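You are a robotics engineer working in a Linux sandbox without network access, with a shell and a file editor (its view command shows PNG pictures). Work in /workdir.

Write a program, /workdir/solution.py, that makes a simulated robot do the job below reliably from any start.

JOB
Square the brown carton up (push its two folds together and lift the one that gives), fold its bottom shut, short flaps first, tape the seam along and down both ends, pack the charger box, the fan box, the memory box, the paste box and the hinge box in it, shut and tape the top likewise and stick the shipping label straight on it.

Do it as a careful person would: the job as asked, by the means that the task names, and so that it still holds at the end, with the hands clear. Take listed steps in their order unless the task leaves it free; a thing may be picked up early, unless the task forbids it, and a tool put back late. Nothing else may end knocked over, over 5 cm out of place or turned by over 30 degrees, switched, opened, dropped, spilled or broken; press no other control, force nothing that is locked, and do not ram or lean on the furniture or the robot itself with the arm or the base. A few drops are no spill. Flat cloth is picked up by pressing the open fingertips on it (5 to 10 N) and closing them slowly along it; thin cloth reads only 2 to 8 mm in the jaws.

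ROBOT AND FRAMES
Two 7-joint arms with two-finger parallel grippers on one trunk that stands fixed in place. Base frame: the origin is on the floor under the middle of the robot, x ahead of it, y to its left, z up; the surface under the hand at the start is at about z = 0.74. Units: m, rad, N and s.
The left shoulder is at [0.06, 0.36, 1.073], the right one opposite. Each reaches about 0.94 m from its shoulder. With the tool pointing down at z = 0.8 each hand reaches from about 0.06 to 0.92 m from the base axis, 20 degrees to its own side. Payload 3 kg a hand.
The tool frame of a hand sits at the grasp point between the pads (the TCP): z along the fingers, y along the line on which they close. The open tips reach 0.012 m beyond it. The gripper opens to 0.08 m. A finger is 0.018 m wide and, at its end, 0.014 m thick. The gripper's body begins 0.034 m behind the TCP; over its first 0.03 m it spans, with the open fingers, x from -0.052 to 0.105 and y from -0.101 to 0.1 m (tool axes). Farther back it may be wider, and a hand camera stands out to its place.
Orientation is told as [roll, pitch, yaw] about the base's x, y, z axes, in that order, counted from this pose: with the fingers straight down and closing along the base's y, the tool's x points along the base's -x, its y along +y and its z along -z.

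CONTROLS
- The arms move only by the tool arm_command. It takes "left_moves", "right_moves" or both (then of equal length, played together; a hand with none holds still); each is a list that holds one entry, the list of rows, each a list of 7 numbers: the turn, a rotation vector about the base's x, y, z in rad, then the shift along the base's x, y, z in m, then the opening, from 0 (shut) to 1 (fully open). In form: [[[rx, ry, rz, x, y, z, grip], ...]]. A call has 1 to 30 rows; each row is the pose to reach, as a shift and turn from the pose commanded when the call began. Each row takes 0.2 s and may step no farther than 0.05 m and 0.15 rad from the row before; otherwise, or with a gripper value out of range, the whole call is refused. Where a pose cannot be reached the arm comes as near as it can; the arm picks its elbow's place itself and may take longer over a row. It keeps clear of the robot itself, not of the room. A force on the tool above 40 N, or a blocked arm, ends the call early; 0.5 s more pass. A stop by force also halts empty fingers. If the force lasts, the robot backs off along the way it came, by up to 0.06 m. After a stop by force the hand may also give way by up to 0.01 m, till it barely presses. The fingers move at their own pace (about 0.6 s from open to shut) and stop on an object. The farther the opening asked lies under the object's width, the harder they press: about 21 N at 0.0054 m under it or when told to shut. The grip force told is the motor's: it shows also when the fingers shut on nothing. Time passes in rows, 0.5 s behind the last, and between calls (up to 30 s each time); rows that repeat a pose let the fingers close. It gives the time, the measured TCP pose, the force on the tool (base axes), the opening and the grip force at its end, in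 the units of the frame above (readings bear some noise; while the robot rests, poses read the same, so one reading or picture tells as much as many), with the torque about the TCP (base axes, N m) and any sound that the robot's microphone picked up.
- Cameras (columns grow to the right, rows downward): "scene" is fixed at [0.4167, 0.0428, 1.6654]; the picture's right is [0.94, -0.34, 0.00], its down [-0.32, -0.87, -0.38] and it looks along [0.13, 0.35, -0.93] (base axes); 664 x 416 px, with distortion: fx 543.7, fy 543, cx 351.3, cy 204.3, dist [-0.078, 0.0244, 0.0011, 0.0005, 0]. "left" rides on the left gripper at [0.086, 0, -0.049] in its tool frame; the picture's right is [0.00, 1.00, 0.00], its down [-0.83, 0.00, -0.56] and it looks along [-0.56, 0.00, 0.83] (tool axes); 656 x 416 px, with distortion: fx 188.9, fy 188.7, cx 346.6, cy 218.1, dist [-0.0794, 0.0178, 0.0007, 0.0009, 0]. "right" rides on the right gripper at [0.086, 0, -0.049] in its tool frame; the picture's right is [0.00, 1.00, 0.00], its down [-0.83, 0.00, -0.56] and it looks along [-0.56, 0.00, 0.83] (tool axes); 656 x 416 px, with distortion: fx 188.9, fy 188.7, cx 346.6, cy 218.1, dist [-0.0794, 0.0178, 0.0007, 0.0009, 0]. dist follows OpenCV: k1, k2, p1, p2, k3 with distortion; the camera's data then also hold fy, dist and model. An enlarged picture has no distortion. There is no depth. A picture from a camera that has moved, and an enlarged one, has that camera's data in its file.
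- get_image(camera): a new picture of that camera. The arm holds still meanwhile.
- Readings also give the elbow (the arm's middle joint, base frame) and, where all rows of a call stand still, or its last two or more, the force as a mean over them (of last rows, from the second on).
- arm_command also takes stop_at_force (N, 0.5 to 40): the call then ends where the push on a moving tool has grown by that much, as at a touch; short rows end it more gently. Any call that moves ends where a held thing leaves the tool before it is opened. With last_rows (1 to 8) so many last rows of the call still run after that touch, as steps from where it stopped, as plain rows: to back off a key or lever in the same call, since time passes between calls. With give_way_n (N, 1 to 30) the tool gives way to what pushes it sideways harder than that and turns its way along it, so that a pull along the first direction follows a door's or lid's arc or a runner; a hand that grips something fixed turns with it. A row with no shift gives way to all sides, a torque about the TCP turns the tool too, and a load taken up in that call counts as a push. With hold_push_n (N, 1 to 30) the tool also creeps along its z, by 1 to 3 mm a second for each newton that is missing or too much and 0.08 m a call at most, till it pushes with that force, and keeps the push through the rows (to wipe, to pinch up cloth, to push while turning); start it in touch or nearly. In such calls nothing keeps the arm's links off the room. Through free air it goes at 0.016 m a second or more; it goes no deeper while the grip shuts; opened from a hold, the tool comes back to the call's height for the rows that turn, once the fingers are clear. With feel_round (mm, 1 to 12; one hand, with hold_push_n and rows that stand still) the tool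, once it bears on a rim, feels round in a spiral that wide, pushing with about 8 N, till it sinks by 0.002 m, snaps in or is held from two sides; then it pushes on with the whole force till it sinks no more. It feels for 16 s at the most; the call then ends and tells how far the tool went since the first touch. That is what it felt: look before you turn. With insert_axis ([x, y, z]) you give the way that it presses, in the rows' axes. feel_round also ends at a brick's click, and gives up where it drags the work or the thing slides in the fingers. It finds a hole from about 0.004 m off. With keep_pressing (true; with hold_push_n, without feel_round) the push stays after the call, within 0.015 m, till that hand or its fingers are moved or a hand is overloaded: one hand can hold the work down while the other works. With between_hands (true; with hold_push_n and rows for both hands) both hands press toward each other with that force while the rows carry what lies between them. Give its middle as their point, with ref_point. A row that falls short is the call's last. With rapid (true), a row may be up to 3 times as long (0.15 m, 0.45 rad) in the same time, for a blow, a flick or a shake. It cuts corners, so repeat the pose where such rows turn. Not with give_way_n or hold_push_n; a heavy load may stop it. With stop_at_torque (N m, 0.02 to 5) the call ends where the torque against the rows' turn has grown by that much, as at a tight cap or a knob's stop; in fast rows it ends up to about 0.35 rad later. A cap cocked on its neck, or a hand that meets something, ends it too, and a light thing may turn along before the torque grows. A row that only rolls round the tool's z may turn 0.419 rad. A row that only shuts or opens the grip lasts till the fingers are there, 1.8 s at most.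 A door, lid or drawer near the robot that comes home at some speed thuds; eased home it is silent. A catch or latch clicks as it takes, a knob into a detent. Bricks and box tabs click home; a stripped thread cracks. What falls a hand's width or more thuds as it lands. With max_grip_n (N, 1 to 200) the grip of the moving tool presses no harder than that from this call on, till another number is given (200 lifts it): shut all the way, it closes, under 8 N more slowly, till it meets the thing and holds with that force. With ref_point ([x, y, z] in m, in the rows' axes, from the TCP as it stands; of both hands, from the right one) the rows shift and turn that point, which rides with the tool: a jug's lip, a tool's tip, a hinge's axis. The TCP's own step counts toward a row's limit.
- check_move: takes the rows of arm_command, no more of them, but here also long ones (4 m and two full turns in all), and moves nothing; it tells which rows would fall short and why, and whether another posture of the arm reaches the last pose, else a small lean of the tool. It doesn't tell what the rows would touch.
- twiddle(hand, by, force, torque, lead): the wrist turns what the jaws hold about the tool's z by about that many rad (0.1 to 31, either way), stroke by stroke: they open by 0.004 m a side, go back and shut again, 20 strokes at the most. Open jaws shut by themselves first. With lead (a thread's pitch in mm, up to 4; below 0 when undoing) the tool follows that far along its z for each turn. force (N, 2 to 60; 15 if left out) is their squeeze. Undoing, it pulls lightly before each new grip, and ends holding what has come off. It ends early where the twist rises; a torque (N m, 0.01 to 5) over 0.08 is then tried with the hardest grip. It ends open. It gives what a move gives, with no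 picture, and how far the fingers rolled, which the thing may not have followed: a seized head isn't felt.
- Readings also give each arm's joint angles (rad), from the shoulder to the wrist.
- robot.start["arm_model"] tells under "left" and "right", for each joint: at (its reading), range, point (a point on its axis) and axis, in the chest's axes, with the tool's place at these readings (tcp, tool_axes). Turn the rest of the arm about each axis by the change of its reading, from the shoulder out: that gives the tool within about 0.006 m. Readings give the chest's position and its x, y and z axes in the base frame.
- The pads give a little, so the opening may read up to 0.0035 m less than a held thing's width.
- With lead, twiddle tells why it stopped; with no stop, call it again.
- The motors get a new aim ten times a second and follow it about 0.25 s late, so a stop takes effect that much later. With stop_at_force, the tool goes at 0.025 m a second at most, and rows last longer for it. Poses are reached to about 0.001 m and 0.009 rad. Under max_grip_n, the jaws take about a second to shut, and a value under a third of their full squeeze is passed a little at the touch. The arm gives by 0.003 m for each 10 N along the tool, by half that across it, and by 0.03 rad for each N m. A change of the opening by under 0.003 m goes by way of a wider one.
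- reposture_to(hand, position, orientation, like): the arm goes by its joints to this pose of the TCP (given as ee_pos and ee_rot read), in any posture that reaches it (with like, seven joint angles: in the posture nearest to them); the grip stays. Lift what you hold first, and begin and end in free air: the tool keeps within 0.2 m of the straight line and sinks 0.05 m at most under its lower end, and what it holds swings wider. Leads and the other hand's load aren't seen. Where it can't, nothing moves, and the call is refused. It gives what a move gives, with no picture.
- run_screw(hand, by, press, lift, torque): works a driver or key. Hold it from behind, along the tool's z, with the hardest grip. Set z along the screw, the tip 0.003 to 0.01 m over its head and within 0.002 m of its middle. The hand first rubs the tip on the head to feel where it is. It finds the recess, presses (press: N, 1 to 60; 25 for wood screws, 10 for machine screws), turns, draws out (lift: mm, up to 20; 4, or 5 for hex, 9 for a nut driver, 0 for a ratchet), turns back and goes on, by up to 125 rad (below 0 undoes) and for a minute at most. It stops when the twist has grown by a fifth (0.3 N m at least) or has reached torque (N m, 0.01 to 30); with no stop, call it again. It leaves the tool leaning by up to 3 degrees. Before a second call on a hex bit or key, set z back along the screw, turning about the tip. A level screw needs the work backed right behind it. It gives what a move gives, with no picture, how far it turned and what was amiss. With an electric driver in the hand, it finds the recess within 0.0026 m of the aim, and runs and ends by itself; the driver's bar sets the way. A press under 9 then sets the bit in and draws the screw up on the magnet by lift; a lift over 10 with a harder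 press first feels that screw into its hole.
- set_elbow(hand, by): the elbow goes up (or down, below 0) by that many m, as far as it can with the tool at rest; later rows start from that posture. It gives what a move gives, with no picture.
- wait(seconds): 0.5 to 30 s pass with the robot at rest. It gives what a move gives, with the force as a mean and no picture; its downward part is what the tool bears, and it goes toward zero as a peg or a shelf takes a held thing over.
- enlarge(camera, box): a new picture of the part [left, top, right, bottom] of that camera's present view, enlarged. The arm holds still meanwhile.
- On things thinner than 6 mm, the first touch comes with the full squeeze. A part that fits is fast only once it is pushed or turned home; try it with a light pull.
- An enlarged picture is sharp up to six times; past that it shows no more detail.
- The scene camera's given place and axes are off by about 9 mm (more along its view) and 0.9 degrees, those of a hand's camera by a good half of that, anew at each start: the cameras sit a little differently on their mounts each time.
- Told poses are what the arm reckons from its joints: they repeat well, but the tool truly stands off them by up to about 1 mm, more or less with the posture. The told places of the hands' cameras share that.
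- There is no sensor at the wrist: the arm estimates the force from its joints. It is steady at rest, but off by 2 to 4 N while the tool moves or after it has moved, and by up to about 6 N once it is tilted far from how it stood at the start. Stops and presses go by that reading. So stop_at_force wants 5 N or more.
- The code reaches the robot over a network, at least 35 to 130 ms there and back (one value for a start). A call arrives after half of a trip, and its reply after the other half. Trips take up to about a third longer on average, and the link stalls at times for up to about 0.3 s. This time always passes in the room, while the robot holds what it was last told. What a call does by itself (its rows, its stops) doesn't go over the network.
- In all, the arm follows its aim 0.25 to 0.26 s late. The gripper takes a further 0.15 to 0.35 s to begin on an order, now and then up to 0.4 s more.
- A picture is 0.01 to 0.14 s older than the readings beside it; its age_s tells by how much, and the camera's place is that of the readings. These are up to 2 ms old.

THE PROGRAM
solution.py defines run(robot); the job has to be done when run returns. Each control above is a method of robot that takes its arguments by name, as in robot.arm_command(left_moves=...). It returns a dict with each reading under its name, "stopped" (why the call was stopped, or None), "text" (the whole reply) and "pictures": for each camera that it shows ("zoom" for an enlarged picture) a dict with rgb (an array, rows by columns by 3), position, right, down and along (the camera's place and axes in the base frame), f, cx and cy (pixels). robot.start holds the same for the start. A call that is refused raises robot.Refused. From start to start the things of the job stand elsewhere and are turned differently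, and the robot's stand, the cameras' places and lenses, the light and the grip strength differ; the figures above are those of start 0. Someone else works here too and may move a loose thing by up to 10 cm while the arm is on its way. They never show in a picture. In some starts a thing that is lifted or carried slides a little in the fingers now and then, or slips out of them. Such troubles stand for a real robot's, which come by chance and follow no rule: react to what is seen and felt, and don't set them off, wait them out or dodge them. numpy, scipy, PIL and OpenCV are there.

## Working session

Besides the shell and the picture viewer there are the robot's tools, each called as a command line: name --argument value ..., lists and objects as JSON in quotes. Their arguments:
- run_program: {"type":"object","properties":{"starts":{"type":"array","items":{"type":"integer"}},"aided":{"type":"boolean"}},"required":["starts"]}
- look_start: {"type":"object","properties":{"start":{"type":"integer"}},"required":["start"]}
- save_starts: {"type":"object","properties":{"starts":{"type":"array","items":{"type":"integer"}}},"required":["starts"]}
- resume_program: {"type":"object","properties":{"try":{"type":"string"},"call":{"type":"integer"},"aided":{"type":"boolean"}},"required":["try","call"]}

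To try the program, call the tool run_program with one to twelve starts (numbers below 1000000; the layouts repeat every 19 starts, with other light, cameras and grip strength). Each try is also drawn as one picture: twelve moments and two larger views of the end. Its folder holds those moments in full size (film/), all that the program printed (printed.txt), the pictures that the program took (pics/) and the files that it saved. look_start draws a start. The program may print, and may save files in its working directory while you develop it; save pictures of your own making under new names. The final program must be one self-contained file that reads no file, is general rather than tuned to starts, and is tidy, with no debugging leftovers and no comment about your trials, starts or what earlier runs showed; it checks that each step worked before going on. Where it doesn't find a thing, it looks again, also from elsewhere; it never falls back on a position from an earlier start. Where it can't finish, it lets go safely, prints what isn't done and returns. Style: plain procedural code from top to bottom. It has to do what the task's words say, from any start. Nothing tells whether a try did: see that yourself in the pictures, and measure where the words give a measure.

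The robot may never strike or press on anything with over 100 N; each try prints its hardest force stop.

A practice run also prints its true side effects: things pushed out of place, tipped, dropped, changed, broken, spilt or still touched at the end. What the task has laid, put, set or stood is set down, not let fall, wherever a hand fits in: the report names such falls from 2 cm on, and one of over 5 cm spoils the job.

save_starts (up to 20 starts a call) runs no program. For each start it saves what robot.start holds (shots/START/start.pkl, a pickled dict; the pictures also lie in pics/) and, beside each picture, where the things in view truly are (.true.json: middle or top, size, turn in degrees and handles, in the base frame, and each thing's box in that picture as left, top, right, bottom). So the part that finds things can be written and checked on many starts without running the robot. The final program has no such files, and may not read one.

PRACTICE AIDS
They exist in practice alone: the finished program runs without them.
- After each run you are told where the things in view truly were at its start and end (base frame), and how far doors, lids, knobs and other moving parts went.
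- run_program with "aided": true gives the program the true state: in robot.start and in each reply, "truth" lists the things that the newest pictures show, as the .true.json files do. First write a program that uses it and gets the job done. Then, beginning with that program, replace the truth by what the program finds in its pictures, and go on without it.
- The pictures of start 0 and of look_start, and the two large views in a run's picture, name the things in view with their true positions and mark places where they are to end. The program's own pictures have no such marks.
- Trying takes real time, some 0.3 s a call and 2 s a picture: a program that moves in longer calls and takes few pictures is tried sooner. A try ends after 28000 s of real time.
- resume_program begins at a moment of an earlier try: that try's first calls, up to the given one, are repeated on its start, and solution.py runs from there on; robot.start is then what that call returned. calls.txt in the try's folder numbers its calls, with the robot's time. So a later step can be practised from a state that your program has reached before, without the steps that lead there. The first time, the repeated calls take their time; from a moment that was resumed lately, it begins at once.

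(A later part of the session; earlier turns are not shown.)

View /tmp/m.png

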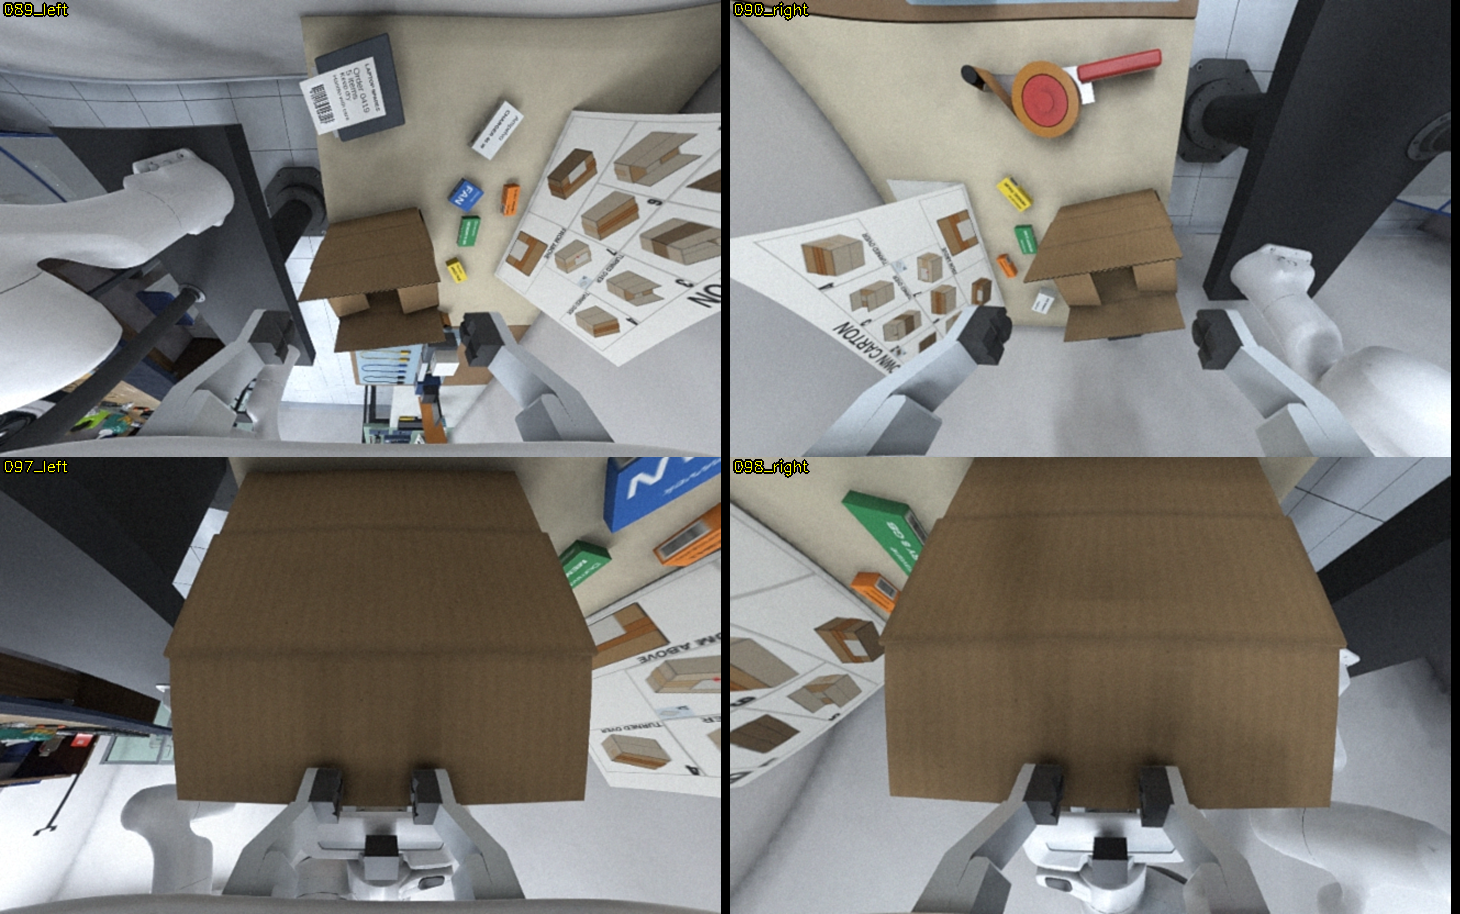

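```bash
cd /workdir && cat dev/sol/50_carton.py
```

```text
# ---------------------------------------------------------------- setting the carton up

def fold_pose(side, camera, point, lean, rise=0, dip=0):
    """A hand whose fingertips' edge pushes on a fold at a point, its camera outward (1) or inward (-1).

    Rise turns the hand from upright to level, and dip lifts its wrist from there.
    """
    tool = turn(Y, rise) @ turn(X, -side * lean) @ axes(-Z, camera * side * Y)
    tool = turn(np.cross(Z, tool[:, 2]), dip) @ tool
    return point - tool @ (-0.009 * camera, 0, TIP), tool, 0.05


def squaring_steps(place, cameras, fine=True):
    """The steps that push the folds together, lift one, open the carton, stand it up and leave it."""
    def lying(gap, height, opened=2, speed=0.2):
        left = vec(FOLD_GRIP, sum(INNER) / 2 + gap, CARD + height)
        right = left + vec(0, -INNER[0] - INNER[1] * cos(opened) - 2 * gap, INNER[1] * sin(opened))
        leans = {side: (3 if gap > 0 and camera > 0 else 9) - side for side, camera in cameras.items()}
        return placed(place, both(lambda side: fold_pose(
            side, cameras[side], left if side > 0 else right, leans[side], 20 * (height > 0.01)), speed=speed))[0]

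    def held(x, y, yaw, height, opened, tilt, lean, rise, dip):
        span = np.hypot(INNER[0] + INNER[1] * cos(opened), INNER[1] * sin(opened))
        half = span / 2 - np.interp(opened, (24, 90, 130), (0.004, 0.002, 0))
        frame = turn(Y, rise) @ turn(X, -tilt)
        return placed((x, y, yaw), both(lambda side: fold_pose(
            side, cameras[side], height * Z + frame @ (FOLD_GRIP, side * half, 0), lean, rise, dip)))[0]

    x, y, _ = standing_spot(place)
    keys = np.array([(*moved(place, 0.0065 * Y), 0.034, 24, 9.7, 9, 0, 0),
                     (max(place[0], 0.41), y - 0.02, 0, 0.14, 30, 9, 18, 0, 0),
                     (max(x, 0.39), y - 0.03, 0, 0.21, 75, -5, 62, 0, 0), (x, y - 0.02, 0, 0.2, 80, -5, 64, 90, 0),
                     (x, y, 0, 0.126, 138, -12, 66, 90, 15), (x, y, 0, 0.123, 120, -12, 66, 90, 15),
                     (x, y, 0, 0.123, 68, -12, 66, 90, 20), (x, y, 0, 0.2, 55, -12, 66, 85, 20),
                     (x, y, 0, 0.36, 55, -12, 40, 30, 0)])
    sweeps = [[held(*key) for key in np.linspace(first, last, count if fine else 4)[1:]]
              for first, last, count in zip(keys, keys[1:], (13, 21, 26, 21, 11, 21, 3, 5))]
    squeeze = [lying(0.008, 0.17), lying(0.008, 0.08), lying(0.008, 0.005, speed=0.1), lying(0.008, 0, speed=0.004),
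               lying(-0.004, 0, speed=0.015), *[lying(-0.004, 0, opened) for opened in (3, 4, 5, 6, 8, 10, 12, 15, 18, 21, 24)]]
    return squeeze, sum(sweeps[:4], []), sum(sweeps[4:], [])


def standing_spot(flat):
    return spot(np.clip(flat[0] - spot(0.01, 0)[0], 0.07, 0.11), -0.06)


def plan_squaring():
    """Where the flat carton and the hands have most room, and which way each hand's camera is to face."""
    places = [spot(*place) for place in itertools.product((0.05, 0.08, 0.11), np.arange(-0.1, 0.03, 0.02), (0, -12))]
    costs = np.array([8 * lack(room_around(place, FLAT), 0.02) + 10 * distance(place, spot(0.08, -0.04))
                      + 0.04 * abs(place[2]) for place in places])
    blocks, strain = obstacles("flat"), {}
    for camera in (1, -1):
        trials = [squaring_steps(place, {1: camera, -1: camera}, fine=False) for place in places]
        for hand, side in SIDE.items():
            paths = [[step[hand] for step in squeeze[:3] + swing + leave] for squeeze, swing, leave in trials]
            strain[side, camera] = postures(hand, paths, blocks)[0].min(1) + [
                8 * lack(hand_room(path, blocks)[0].min(), 0.018) for path in paths]
    best = np.argmin(costs + sum(np.minimum(strain[side, 1], strain[side, -1]) for side in (1, -1)))
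    return places[best], {side: min((1, -1), key=lambda camera: strain[side, camera][best]) for side in (1, -1)}


def draw_flat(goal):
    """Draws the flat carton over the table with two fingertips; tells whether it came to the goal."""
    def pressing(place, height, speed):
        step = {"left": fingertip(vec(0.04, 0.085, height), Z, turn(X, -15) @ turn(Y, 15) @ DOWN, 0),
                "right": fingertip(vec(-0.03, -0.09, height + 0.002), Z, turn(X, 3) @ turn(Z, 35) @ DOWN, 0)}
        return placed(place, dict(step, speed=speed))[0]

    for _ in range(TRIES):
        place = PLACES["flat"]
        prepare(pressing(place, 0.16, 0.2), pressing(place, 0.01, 0.2), pressing(goal, 0.01, 0.2), pressing(goal, 0.15, 0.2))
        if not locate("flat", [take_view(hand) for hand in SIDE]):
            find("flat")
        if distance(place, PLACES["flat"]) < 0.015:
            break
    place = PLACES["flat"]
    between = place + (goal - place) * (0.8, 0.5, 0.4)
    follow(pressing(place, 0.02, 0.12), pressing(place, 0.0055, 0.015), pressing(between, 0.0055, 0.06),
           pressing(goal, 0.0055, 0.06), pressing(goal, 0.15, 0.2))
    PLACES["flat"] = goal
    find("flat")
    return distance(goal, PLACES["flat"]) < 0.015 and abs(PLACES["flat"][2] - goal[2]) < 5


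def stand_up(cameras):
    """Pushes the folds together, lifts the one that gives, and stands the opened carton bottom up."""
    squeeze, swing, leave = squaring_steps(PLACES["flat"], cameras)
    prepare(*squeeze, *swing, *leave, but=["flat"])
    follow(*squeeze)
    if not 3 < push("right", Y) < 25:
        follow(*squeeze[::-1])
        return
    PLACES["bottom"] = vec(*standing_spot(PLACES.pop("flat"))[:2], 40, 0, 0, 0, 0, 0)
    follow(*swing)
    call("wait", seconds=10)
    follow(*leave)


def square_up():
    if "flat" in PLACES:
        goal, cameras = plan_squaring()
        for _ in range(TRIES + 1):
            if "flat" in PLACES and draw_flat(goal):
                stand_up(cameras)
    require("bottom" in PLACES, "the carton does not open")
    find("bottom")
    require(abs(PLACES["bottom"][3]) < 20, "the carton does not stand square")


# ---------------------------------------------------------------- moving the standing carton

def best_place(places, stages):
    """The place where the carton has room and the arms can best do its stages of steps; the first is preferred."""
    costs = np.array([20 * lack(room_around(place, INNER), 0.03) + 15 * distance(place, places[0])
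                      + 0.03 * abs(place[2] - places[0][2]) for place in places])
    for trials in zip(*map(stages, places)):
        costs += effort(trials, *HINGE) / 2
    return places[costs.argmin()]


def work_spot(end):
    """Where to fold and tape an end of the carton."""
    def stages(place):
        taping = placed(place, *tape)
        return [placed(place, *short[:2], *short[5::3]), placed(place, *long[1::8]), placed(place, *carry),
                [{**taping[0], **gun_lift("right", WORK_HOLD, PLACES["gun"], 0)[-1]}, *taping]]

    short, long = (steps(end, 38 * (end == "top"))[0] for steps in (short_flap_steps, long_flap_steps))
    tape, carry = sum(tape_steps(end), []), pinch_steps(end, -30) if end == "top" else clasp_approach()
    places = itertools.product((0.14, 0.115, 0.16, 0.18, 0.2), (-0.06, -0.1, -0.025), (0, 12, 18, 24))
    return best_place([spot(*place) for place in places], stages)


def pinch_steps(end, angle):
    """Steps that take two flaps between the fingers: the bottom's long ones, or the top's short ones at that angle."""
    def long(side, lift):
        return vec(side * 0.07, side * HALF["long"], HINGE[end]["long"] + 0.058 + lift), turn(Y, side * 12) @ DOWN, 0.5

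    def short(side, angle, opening, lift=0):
        point = vec(side * (HALF["short"] - 0.062 * sin(angle)), 0, HINGE[end]["short"] + 0.062 * cos(angle) + lift)
        return point, axes(-vec(side * sin(22), 0, cos(22)), side * Y), opening

    if end == "bottom":
        return [both(long, 0.09), both(long, 0)]
    return [both(short, min(angle, -12), 0.7, 0.11), both(short, min(angle, -12), 0.7), both(short, -22, 0.3)]


def move_carton(end, goal):
    """Carries the carton by two flaps to the goal, unless it stands there; gives the last views of it."""
    def gripping(place, lift, opening):
        return placed(place, {hand: shifted(steps[-1][hand], lift * Z, opening) for hand in SIDE})[0]

    for _ in range(TRIES + 1):
        views = find(end)
        place = PLACES[end]
        if distance(place, goal) < 0.016 and abs(place[2] - goal[2]) < 6:
            return views
        steps = pinch_steps(end, place[4:6].mean())
        shares = (1 - cos(np.linspace(0, 180, 10 + int(abs(goal[2] - place[2]) / 5)))) / 2
        take = placed(place, *steps) + [gripping(place, 0, 0)] * 3
        carry = [gripping(place[:3] + share * (goal - place[:3]), 0.005, 0) for share in shares] + [gripping(goal, 0, 0)] * 2
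        leave = [gripping(goal, 0, 0.5)] * 3 + placed(goal, *pinch_steps(end, (place[4:6].mean() - 22) / 2)[-2::-1])
        prepare(*take, *carry, *leave, but=[end])
        follow(*take)
        if all(0.001 < ROBOT[hand + "_opening"] < 0.008 for hand in SIDE):
            follow(*carry, *leave)
            PLACES[end] = vec(*goal, *place[3:])
        else:
            follow(*take[::-1])
    raise Trouble("the carton does not come to its place")


def clasp_step(height, angle, lean, gap, speed=0.2):
    """Both hands with their open fingertips that far from the long walls of the carton, which is turned by angle."""
    return both(lambda side: fingertip(vec(0, side * (HALF["long"] + CARD / 2 + gap), height), side * Y,
                                       turn(Y, angle) @ axes(-vec(0, side * cos(lean), sin(lean)), -Z), 1), speed=speed)


def clasp_approach(lean=20):
    return [clasp_step(CLASP_HEIGHT + lift, 0, slope, gap)
            for lift, slope, gap in ((0.14, 55, 0.04), (0.08, 28 + lean / 2, 0.03), (0.02, lean, 0.02), (0, lean, 0.01))]


def turn_over(goal):
    """Takes the carton between both hands by its long walls and sets it down on its bottom."""
    def clasping(place, *arguments):
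        return placed(place, clasp_step(*arguments))[0]

    place, squeeze = PLACES["bottom"][:3], -0.004
    middle = vec(place[0], spot(0, -0.115)[1], 0)
    quarters, leans = (0.25, 0.5, 0.75, 1), vec(20, 30, 40)
    lean = leans[np.argmin(effort([placed(place, *clasp_approach(lean)) for lean in leans], "bottom") + leans / 15)]
    take = placed(place, *clasp_approach(lean)) + [clasping(place, CLASP_HEIGHT, 0, lean, squeeze, 0.015)]
    swing = [clasping(place, CLASP_HEIGHT + 0.05, 0, 16, squeeze),
             *[clasping(place + k * (middle - place), 0.15 + 0.05 * k, 0, 16 - 16 * k * k, squeeze) for k in quarters],
             *[clasping(middle, 0.2, 180 * k, 0, squeeze) for k in quarters],
             *[clasping(middle + k * (goal - middle), 0.2 - 0.13 * k, 180, -28 * k, squeeze) for k in quarters],
             clasping(goal, 0.06, 180, -28, squeeze, 0.015), clasping(goal, 0.06, 180, -28, 0.008, 0.02),
             clasping(goal, 0.1, 180, -34, 0.025), clasping(goal, 0.26, 180, -60, 0.05)]
    prepare(*take, *swing, but=["bottom"])
    follow(*take)
    if push("left", -Y) + push("right", Y) < 6:
        follow(*take[::-1])
    else:
        follow(*swing)
        PLACES["top"] = vec(*goal, -PLACES.pop("bottom")[3], 0, 0, 0, 0)


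# ---------------------------------------------------------------- flaps

def flap_pose(side, end, kind, angle, face, radius, lean, opening, lift=0, out=0):
    """A hand whose fingertip lies on a flap's outer face (1) or inner face (-1), at a radius from its hinge."""
    outward = side * (X if kind == "short" else Y)
    tool = axes(-sin(lean) * outward - cos(lean) * Z, side * Y)
    normal = face * (cos(angle) * outward + sin(angle) * Z)
    point = ((HALF[kind] + out - radius * sin(angle)) * outward + (HINGE[end][kind] + lift + radius * cos(angle)) * Z
             + CARD / 2 * normal)
    return fingertip(point, normal, tool, opening, np.sign(-outward @ tool[:, 1]) if kind == "short" else 0)


def short_flap_steps(end, spread):
    def pose(side, angle, lift=0, out=0):
        return flap_pose(side, end, "short", angle, 1, np.interp(angle, (60, 130), (0.047, 0.035)),
                         np.interp(angle, (-20, 30, 90, 150), (8, 20, 20, 14)), np.clip(0.7 + angle / 60, 0, 1), lift, out)

    out = 0.01 + FLAP * sin(spread)
    fold = [both(pose, angle) for angle in np.linspace(-20, 151, 16)]
    return ([both(pose, -20, 0.09, out), both(pose, -20, -0.01, out), *fold],
            [both(pose, 125), both(pose, 90), both(pose, 80, 0.1)])


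def long_flap_steps(end, spread):
    def pose(side, angle, lift=0, out=0):
        return flap_pose(side, end, "long", angle, 1, np.interp(angle, (45, 75), (0.06, 0.038)),
                         np.interp(angle, (-20, 0, 60), (15, 25, 45)), 0.4, lift, out)

    out = 0.005 + FLAP * sin(spread)
    fold = [both(pose, angle) for angle in (*range(-20, 91, 5), 94, 98)]
    return ([both(pose, -20, 0.09, out), both(pose, -20, -0.02, out), *fold],
            [both(pose, 90), both(pose, 70), both(pose, 45), both(pose, 20, 0.08)])


def spread_steps(kind, angle):
    def pose(side, angle, lift=0):
        lean = np.interp(angle, (-80, -25), (0 if kind == "short" else 12, 24))
        return flap_pose(side, "top", kind, angle, -1, np.interp(angle, (-70, -30), (0.059, 0.065)), lean, 0.5, lift)

    bend = [both(pose, now) for now in np.linspace(angle + 12, SPREAD[kind], 9)]
    return [both(pose, angle + 12, 0.09), *bend], [both(pose, -60), both(pose, -40, 0.01), both(pose, -40, 0.1)]


def flaps_show(views, end, kind, angle):
    """How much of a flap of that kind shows at that angle, from 0 to 1."""
    place = PLACES[end].copy()
    place[FLAPS[kind]] = angle
    parts = shape(end, place)
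    walls = np.vstack(parts[:4])
    behind = [walls, *parts[FLAPS["long"]]] if kind == "short" else [walls]
    return max(shows(views, end, [flap], behind) for flap in parts[FLAPS[kind]])


def fold_short_flaps(end):
    """Folds the short flaps far in and holds them till their creases keep them level."""
    move_carton(end, work_spot(end))
    for _ in range(TRIES):
        fold, leave = short_flap_steps(end, max(-PLACES[end][FLAPS["short"]].min(), 0))
        push_flaps(end, fold, 22, leave)
        PLACES[end][FLAPS["short"]] = 90
        if flaps_show(find(end), end, "short", 0) < 0.45:
            return
    PLACES[end][FLAPS["short"]] = 0
    raise Trouble("the short flaps do not stay down")


def fold_shut(end):
    """Folds the short flaps, then the long ones, which stay leaning in till they are taped."""
    if PLACES[end][FLAPS["short"]].min() < AJAR:
        fold_short_flaps(end)
    else:
        find(end)
    fold, leave = long_flap_steps(end, max(-PLACES[end][FLAPS["long"]].min(), 0))
    require(push_flaps(end, fold, 10, leave) < 0.004, "the long flaps do not shut")
    PLACES[end][FLAPS["long"]] = AJAR


def push_flaps(end, bend, seconds, leave):
    """Bends two flaps, holds them and leaves; tells how far above the first step of leaving the hands were held."""
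    bend, leave = placed(PLACES[end], *bend), placed(PLACES[end], *leave)
    prepare(*bend, *leave)
    follow(*bend)
    call("wait", seconds=seconds)
    gap = max(pose_now(hand)[0][2] - leave[0][hand][0][2] for hand in SIDE)
    follow(*leave)
    return gap


def spread_flaps(kind):
    bend, leave = spread_steps(kind, PLACES["top"][FLAPS[kind]].max())
    push_flaps("top", bend, 1, leave)
    PLACES["top"][FLAPS[kind]] = SPREAD[kind] / 2


def open_for_packing():
    """Stands the carton on its taped bottom, crosswise, with its flaps spread out of the hands' way."""
    places = list(itertools.product((0.085, 0.1, 0.12), (-0.03, -0.055, -0.08, -0.01)))
    pinch, (long, short) = pinch_steps("top", -22), (spread_steps(kind, 0)[0][::3] for kind in ("long", "short"))
    goal = best_place([spot(*place) for place in places], lambda place: [
        placed(place, clasp_step(0.06, 180, -28, 0.01)), placed(place, *long), placed(place, *pinch)])
    for _ in range(TRIES):
        if "bottom" in PLACES:
            find("bottom")
            turn_over(goal)
    require("top" in PLACES, "the carton cannot be held")
    find("top")
    if PLACES["top"][FLAPS["long"]].max() > -30:
        spread_flaps("long")
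    PLACES["packing"] = best_place([spot(*place, 90) for place in places], lambda place: [placed(place, *pinch, *short)])
    move_carton("top", PLACES["packing"])
    spread_flaps("short")
```

```bash
cd /workdir && cat dev/sol/90_run.py && grep -h ATGRIP runs/070_*/log.txt | head -80
```

```text
# ---------------------------------------------------------------- the job

def let_go():
    """Lowers what a hand still holds till it touches, opens the hands and lifts them clear."""
    call("wait", seconds=1)
    for hand in SIDE:
        try:
            AIM[hand] = (*pose_now(hand), AIM[hand][2])
            if AIM[hand][2] == 0 and ROBOT[hand + "_opening"] > 0.01:
                follow({hand: shifted(AIM[hand], (TABLE + 0.02 - AIM[hand][0][2]) * Z), "speed": 0.025}, stop_at_force=8)
            set_grip(min(ROBOT[hand + "_opening"] / 0.08 + 0.2, 1), hand)
            follow({hand: shifted(AIM[hand], np.clip(TABLE + 0.36 - AIM[hand][0][2], 0, 0.2) * Z), "speed": 0.1})
        except (Trouble, ROBOT["link"].Refused) as trouble:
            print(f"The {hand} hand could not get clear: {trouble}")


def succeeds(title, job, *arguments):
    """Does a job, anew after each trouble; tells whether it worked."""
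    for _ in range(3 * TRIES):
        try:
            job(*arguments)
            return True
        except (Trouble, ROBOT["link"].Refused) as trouble:
            print(f"Trouble in {title}: {trouble}.")
            let_go()
    return False


def run(robot):
    for state in (ROBOT, CAMERAS, PLACES, LIFTED, TAPED):
        state.clear()
    ROBOT.update(robot.start, link=robot, sounds="")
    for hand in SIDE:
        model_arm(hand, robot.start)
        AIM[hand] = (*pose_now(hand), 1.0)

    packing = [(f"packing the {name} box", pack, name) for name in PACKING]
    jobs = [("finding the things", survey), ("squaring the carton up", square_up),
            ("folding the bottom", fold_shut, "bottom"), ("taping the bottom", tape_shut, "bottom"),
            ("turning the carton over", open_for_packing), *packing,
            ("folding the top", fold_shut, "top"), ("taping the top", tape_shut, "top"),
            ("sticking the label on", stick_label), ("pressing the label down", press_label)]
    for done, job in enumerate(jobs):
        if not succeeds(*job):
            print(f"Not done: {', '.join(title for title, *_ in jobs[done:])}.")
            return
    print("The carton is packed, taped and labelled.")
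    ATGRIP memory (0, -4, 0.012) q1.00 d1 yaw-0.2 shows 0.96
    ATGRIP paste (330, 20, 0.022) q0.73 d2 yaw0.6 shows 0.84
    ATGRIP charger (0, 8, 0.022) q0.53 d4 yaw-0.2 shows 0.90
    ATGRIP fan (270, 8, 0.022) q1.00 d1 yaw-0.0 shows 0.79
    ATGRIP hinge (0, -4, 0.022) q0.98 d0 yaw-0.6 shows 0.91
    ATGRIP memory (180, 8, 0.022) q0.97 d1 yaw-0.0 shows 0.95
    ATGRIP paste (180, -4, 0.022) q0.94 d2 yaw-0.1 shows 0.89
    ATGRIP charger (165, 8, 0.022) q1.00 d1 yaw0.0 shows 0.95
    ATGRIP fan (270, 8, 0.022) q0.87 d1 yaw-0.7 shows 0.78
    ATGRIP hinge (0, 8, 0.022) q0.89 d1 yaw-0.5 shows 0.92
    ATGRIP memory (180, 8, 0.022) q0.63 d1 yaw-0.2 shows 0.95
    ATGRIP paste (0, 8, 0.022) q0.71 d1 yaw-1.7 shows 0.89
    ATGRIP charger (180, 8, 0.022) q0.87 d2 yaw-0.3 shows 0.94
    ATGRIP fan (180, 8, 0.022) q0.60 d1 yaw0.1 shows 0.74
    ATGRIP fan (180, -16, 0.022) q0.70 d1 yaw-3.0 shows 0.91
    ATGRIP hinge (195, 8, 0.022) q0.56 d0 yaw-0.0 shows 0.85
    ATGRIP hinge (15, -16, 0.022) q0.85 d2 yaw0.7 shows 0.90
    ATGRIP memory (165, -4, 0.022) q0.53 d1 yaw-0.4 shows 0.84
    ATGRIP paste (180, -4, 0.012) q0.77 d1 yaw-2.2 shows 0.92
    ATGRIP charger (345, 8, 0.022) q0.71 d1 yaw0.7 shows 0.95
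    ATGRIP fan (0, 20, 0.022) q0.45 d4 yaw1.9 shows 0.78
    ATGRIP hinge (180, 8, 0.022) q0.68 d3 yaw-0.7 shows 0.89
    ATGRIP memory (0, -4, 0.012) q1.00 d1 yaw-0.6 shows 0.93
    ATGRIP paste (345, 8, 0.012) q0.66 d1 yaw1.6 shows 0.87
    ATGRIP charger (210, 32, 0.012) q0.86 d1 yaw-0.3 shows 0.95
    ATGRIP fan (0, 8, 0.022) q0.65 d1 yaw-0.4 shows 0.78
    ATGRIP hinge (30, -16, 0.022) q0.60 d3 yaw0.2 shows 0.76
    ATGRIP memory (330, -4, 0.012) q0.80 d1 yaw0.2 shows 0.86
    ATGRIP paste (180, 8, 0.022) q0.78 d1 yaw-1.7 shows 0.93
    ATGRIP charger (180, 8, 0.022) q0.77 d1 yaw-0.3 shows 0.88
    ATGRIP fan (270, 32, 0.022) q0.71 d1 yaw-0.1 shows 0.86
    ATGRIP hinge (180, 8, 0.022) q0.95 d2 yaw-0.3 shows 0.91
    ATGRIP memory (0, 8, 0.022) q0.63 d1 yaw-0.8 shows 0.96
    ATGRIP paste (210, 8, 0.022) q0.62 d3 yaw-2.8 shows 0.81
    ATGRIP charger (180, 8, 0.022) q0.63 d0 yaw0.7 shows 0.94
    ATGRIP fan (270, 8, 0.022) q0.51 d0 yaw-0.1 shows 0.83
    ATGRIP hinge (180, 8, 0.022) q0.62 d1 yaw-1.0 shows 0.80
    ATGRIP memory (180, 8, 0.022) q0.52 d1 yaw-0.0 shows 0.93
    ATGRIP paste (150, 20, 0.022) q0.52 d2 yaw1.2 shows 0.82
    ATGRIP charger (195, 20, 0.022) q0.54 d4 yaw0.1 shows 0.90
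    ATGRIP fan (270, 8, 0.022) q0.53 d1 yaw0.4 shows 0.84
    ATGRIP hinge (0, -4, 0.022) q0.70 d2 yaw0.5 shows 0.90
    ATGRIP memory (180, 8, 0.022) q0.76 d2 yaw-0.3 shows 0.94
    ATGRIP paste (0, 8, 0.022) q0.80 d1 yaw-0.1 shows 0.93
    ATGRIP charger (165, 8, 0.022) q0.69 d1 yaw0.0 shows 0.92
    ATGRIP fan (270, 8, 0.022) q0.70 d1 yaw-0.1 shows 0.87
    ATGRIP hinge (150, 32, 0.022) q0.70 d1 yaw0.3 shows 0.66
```

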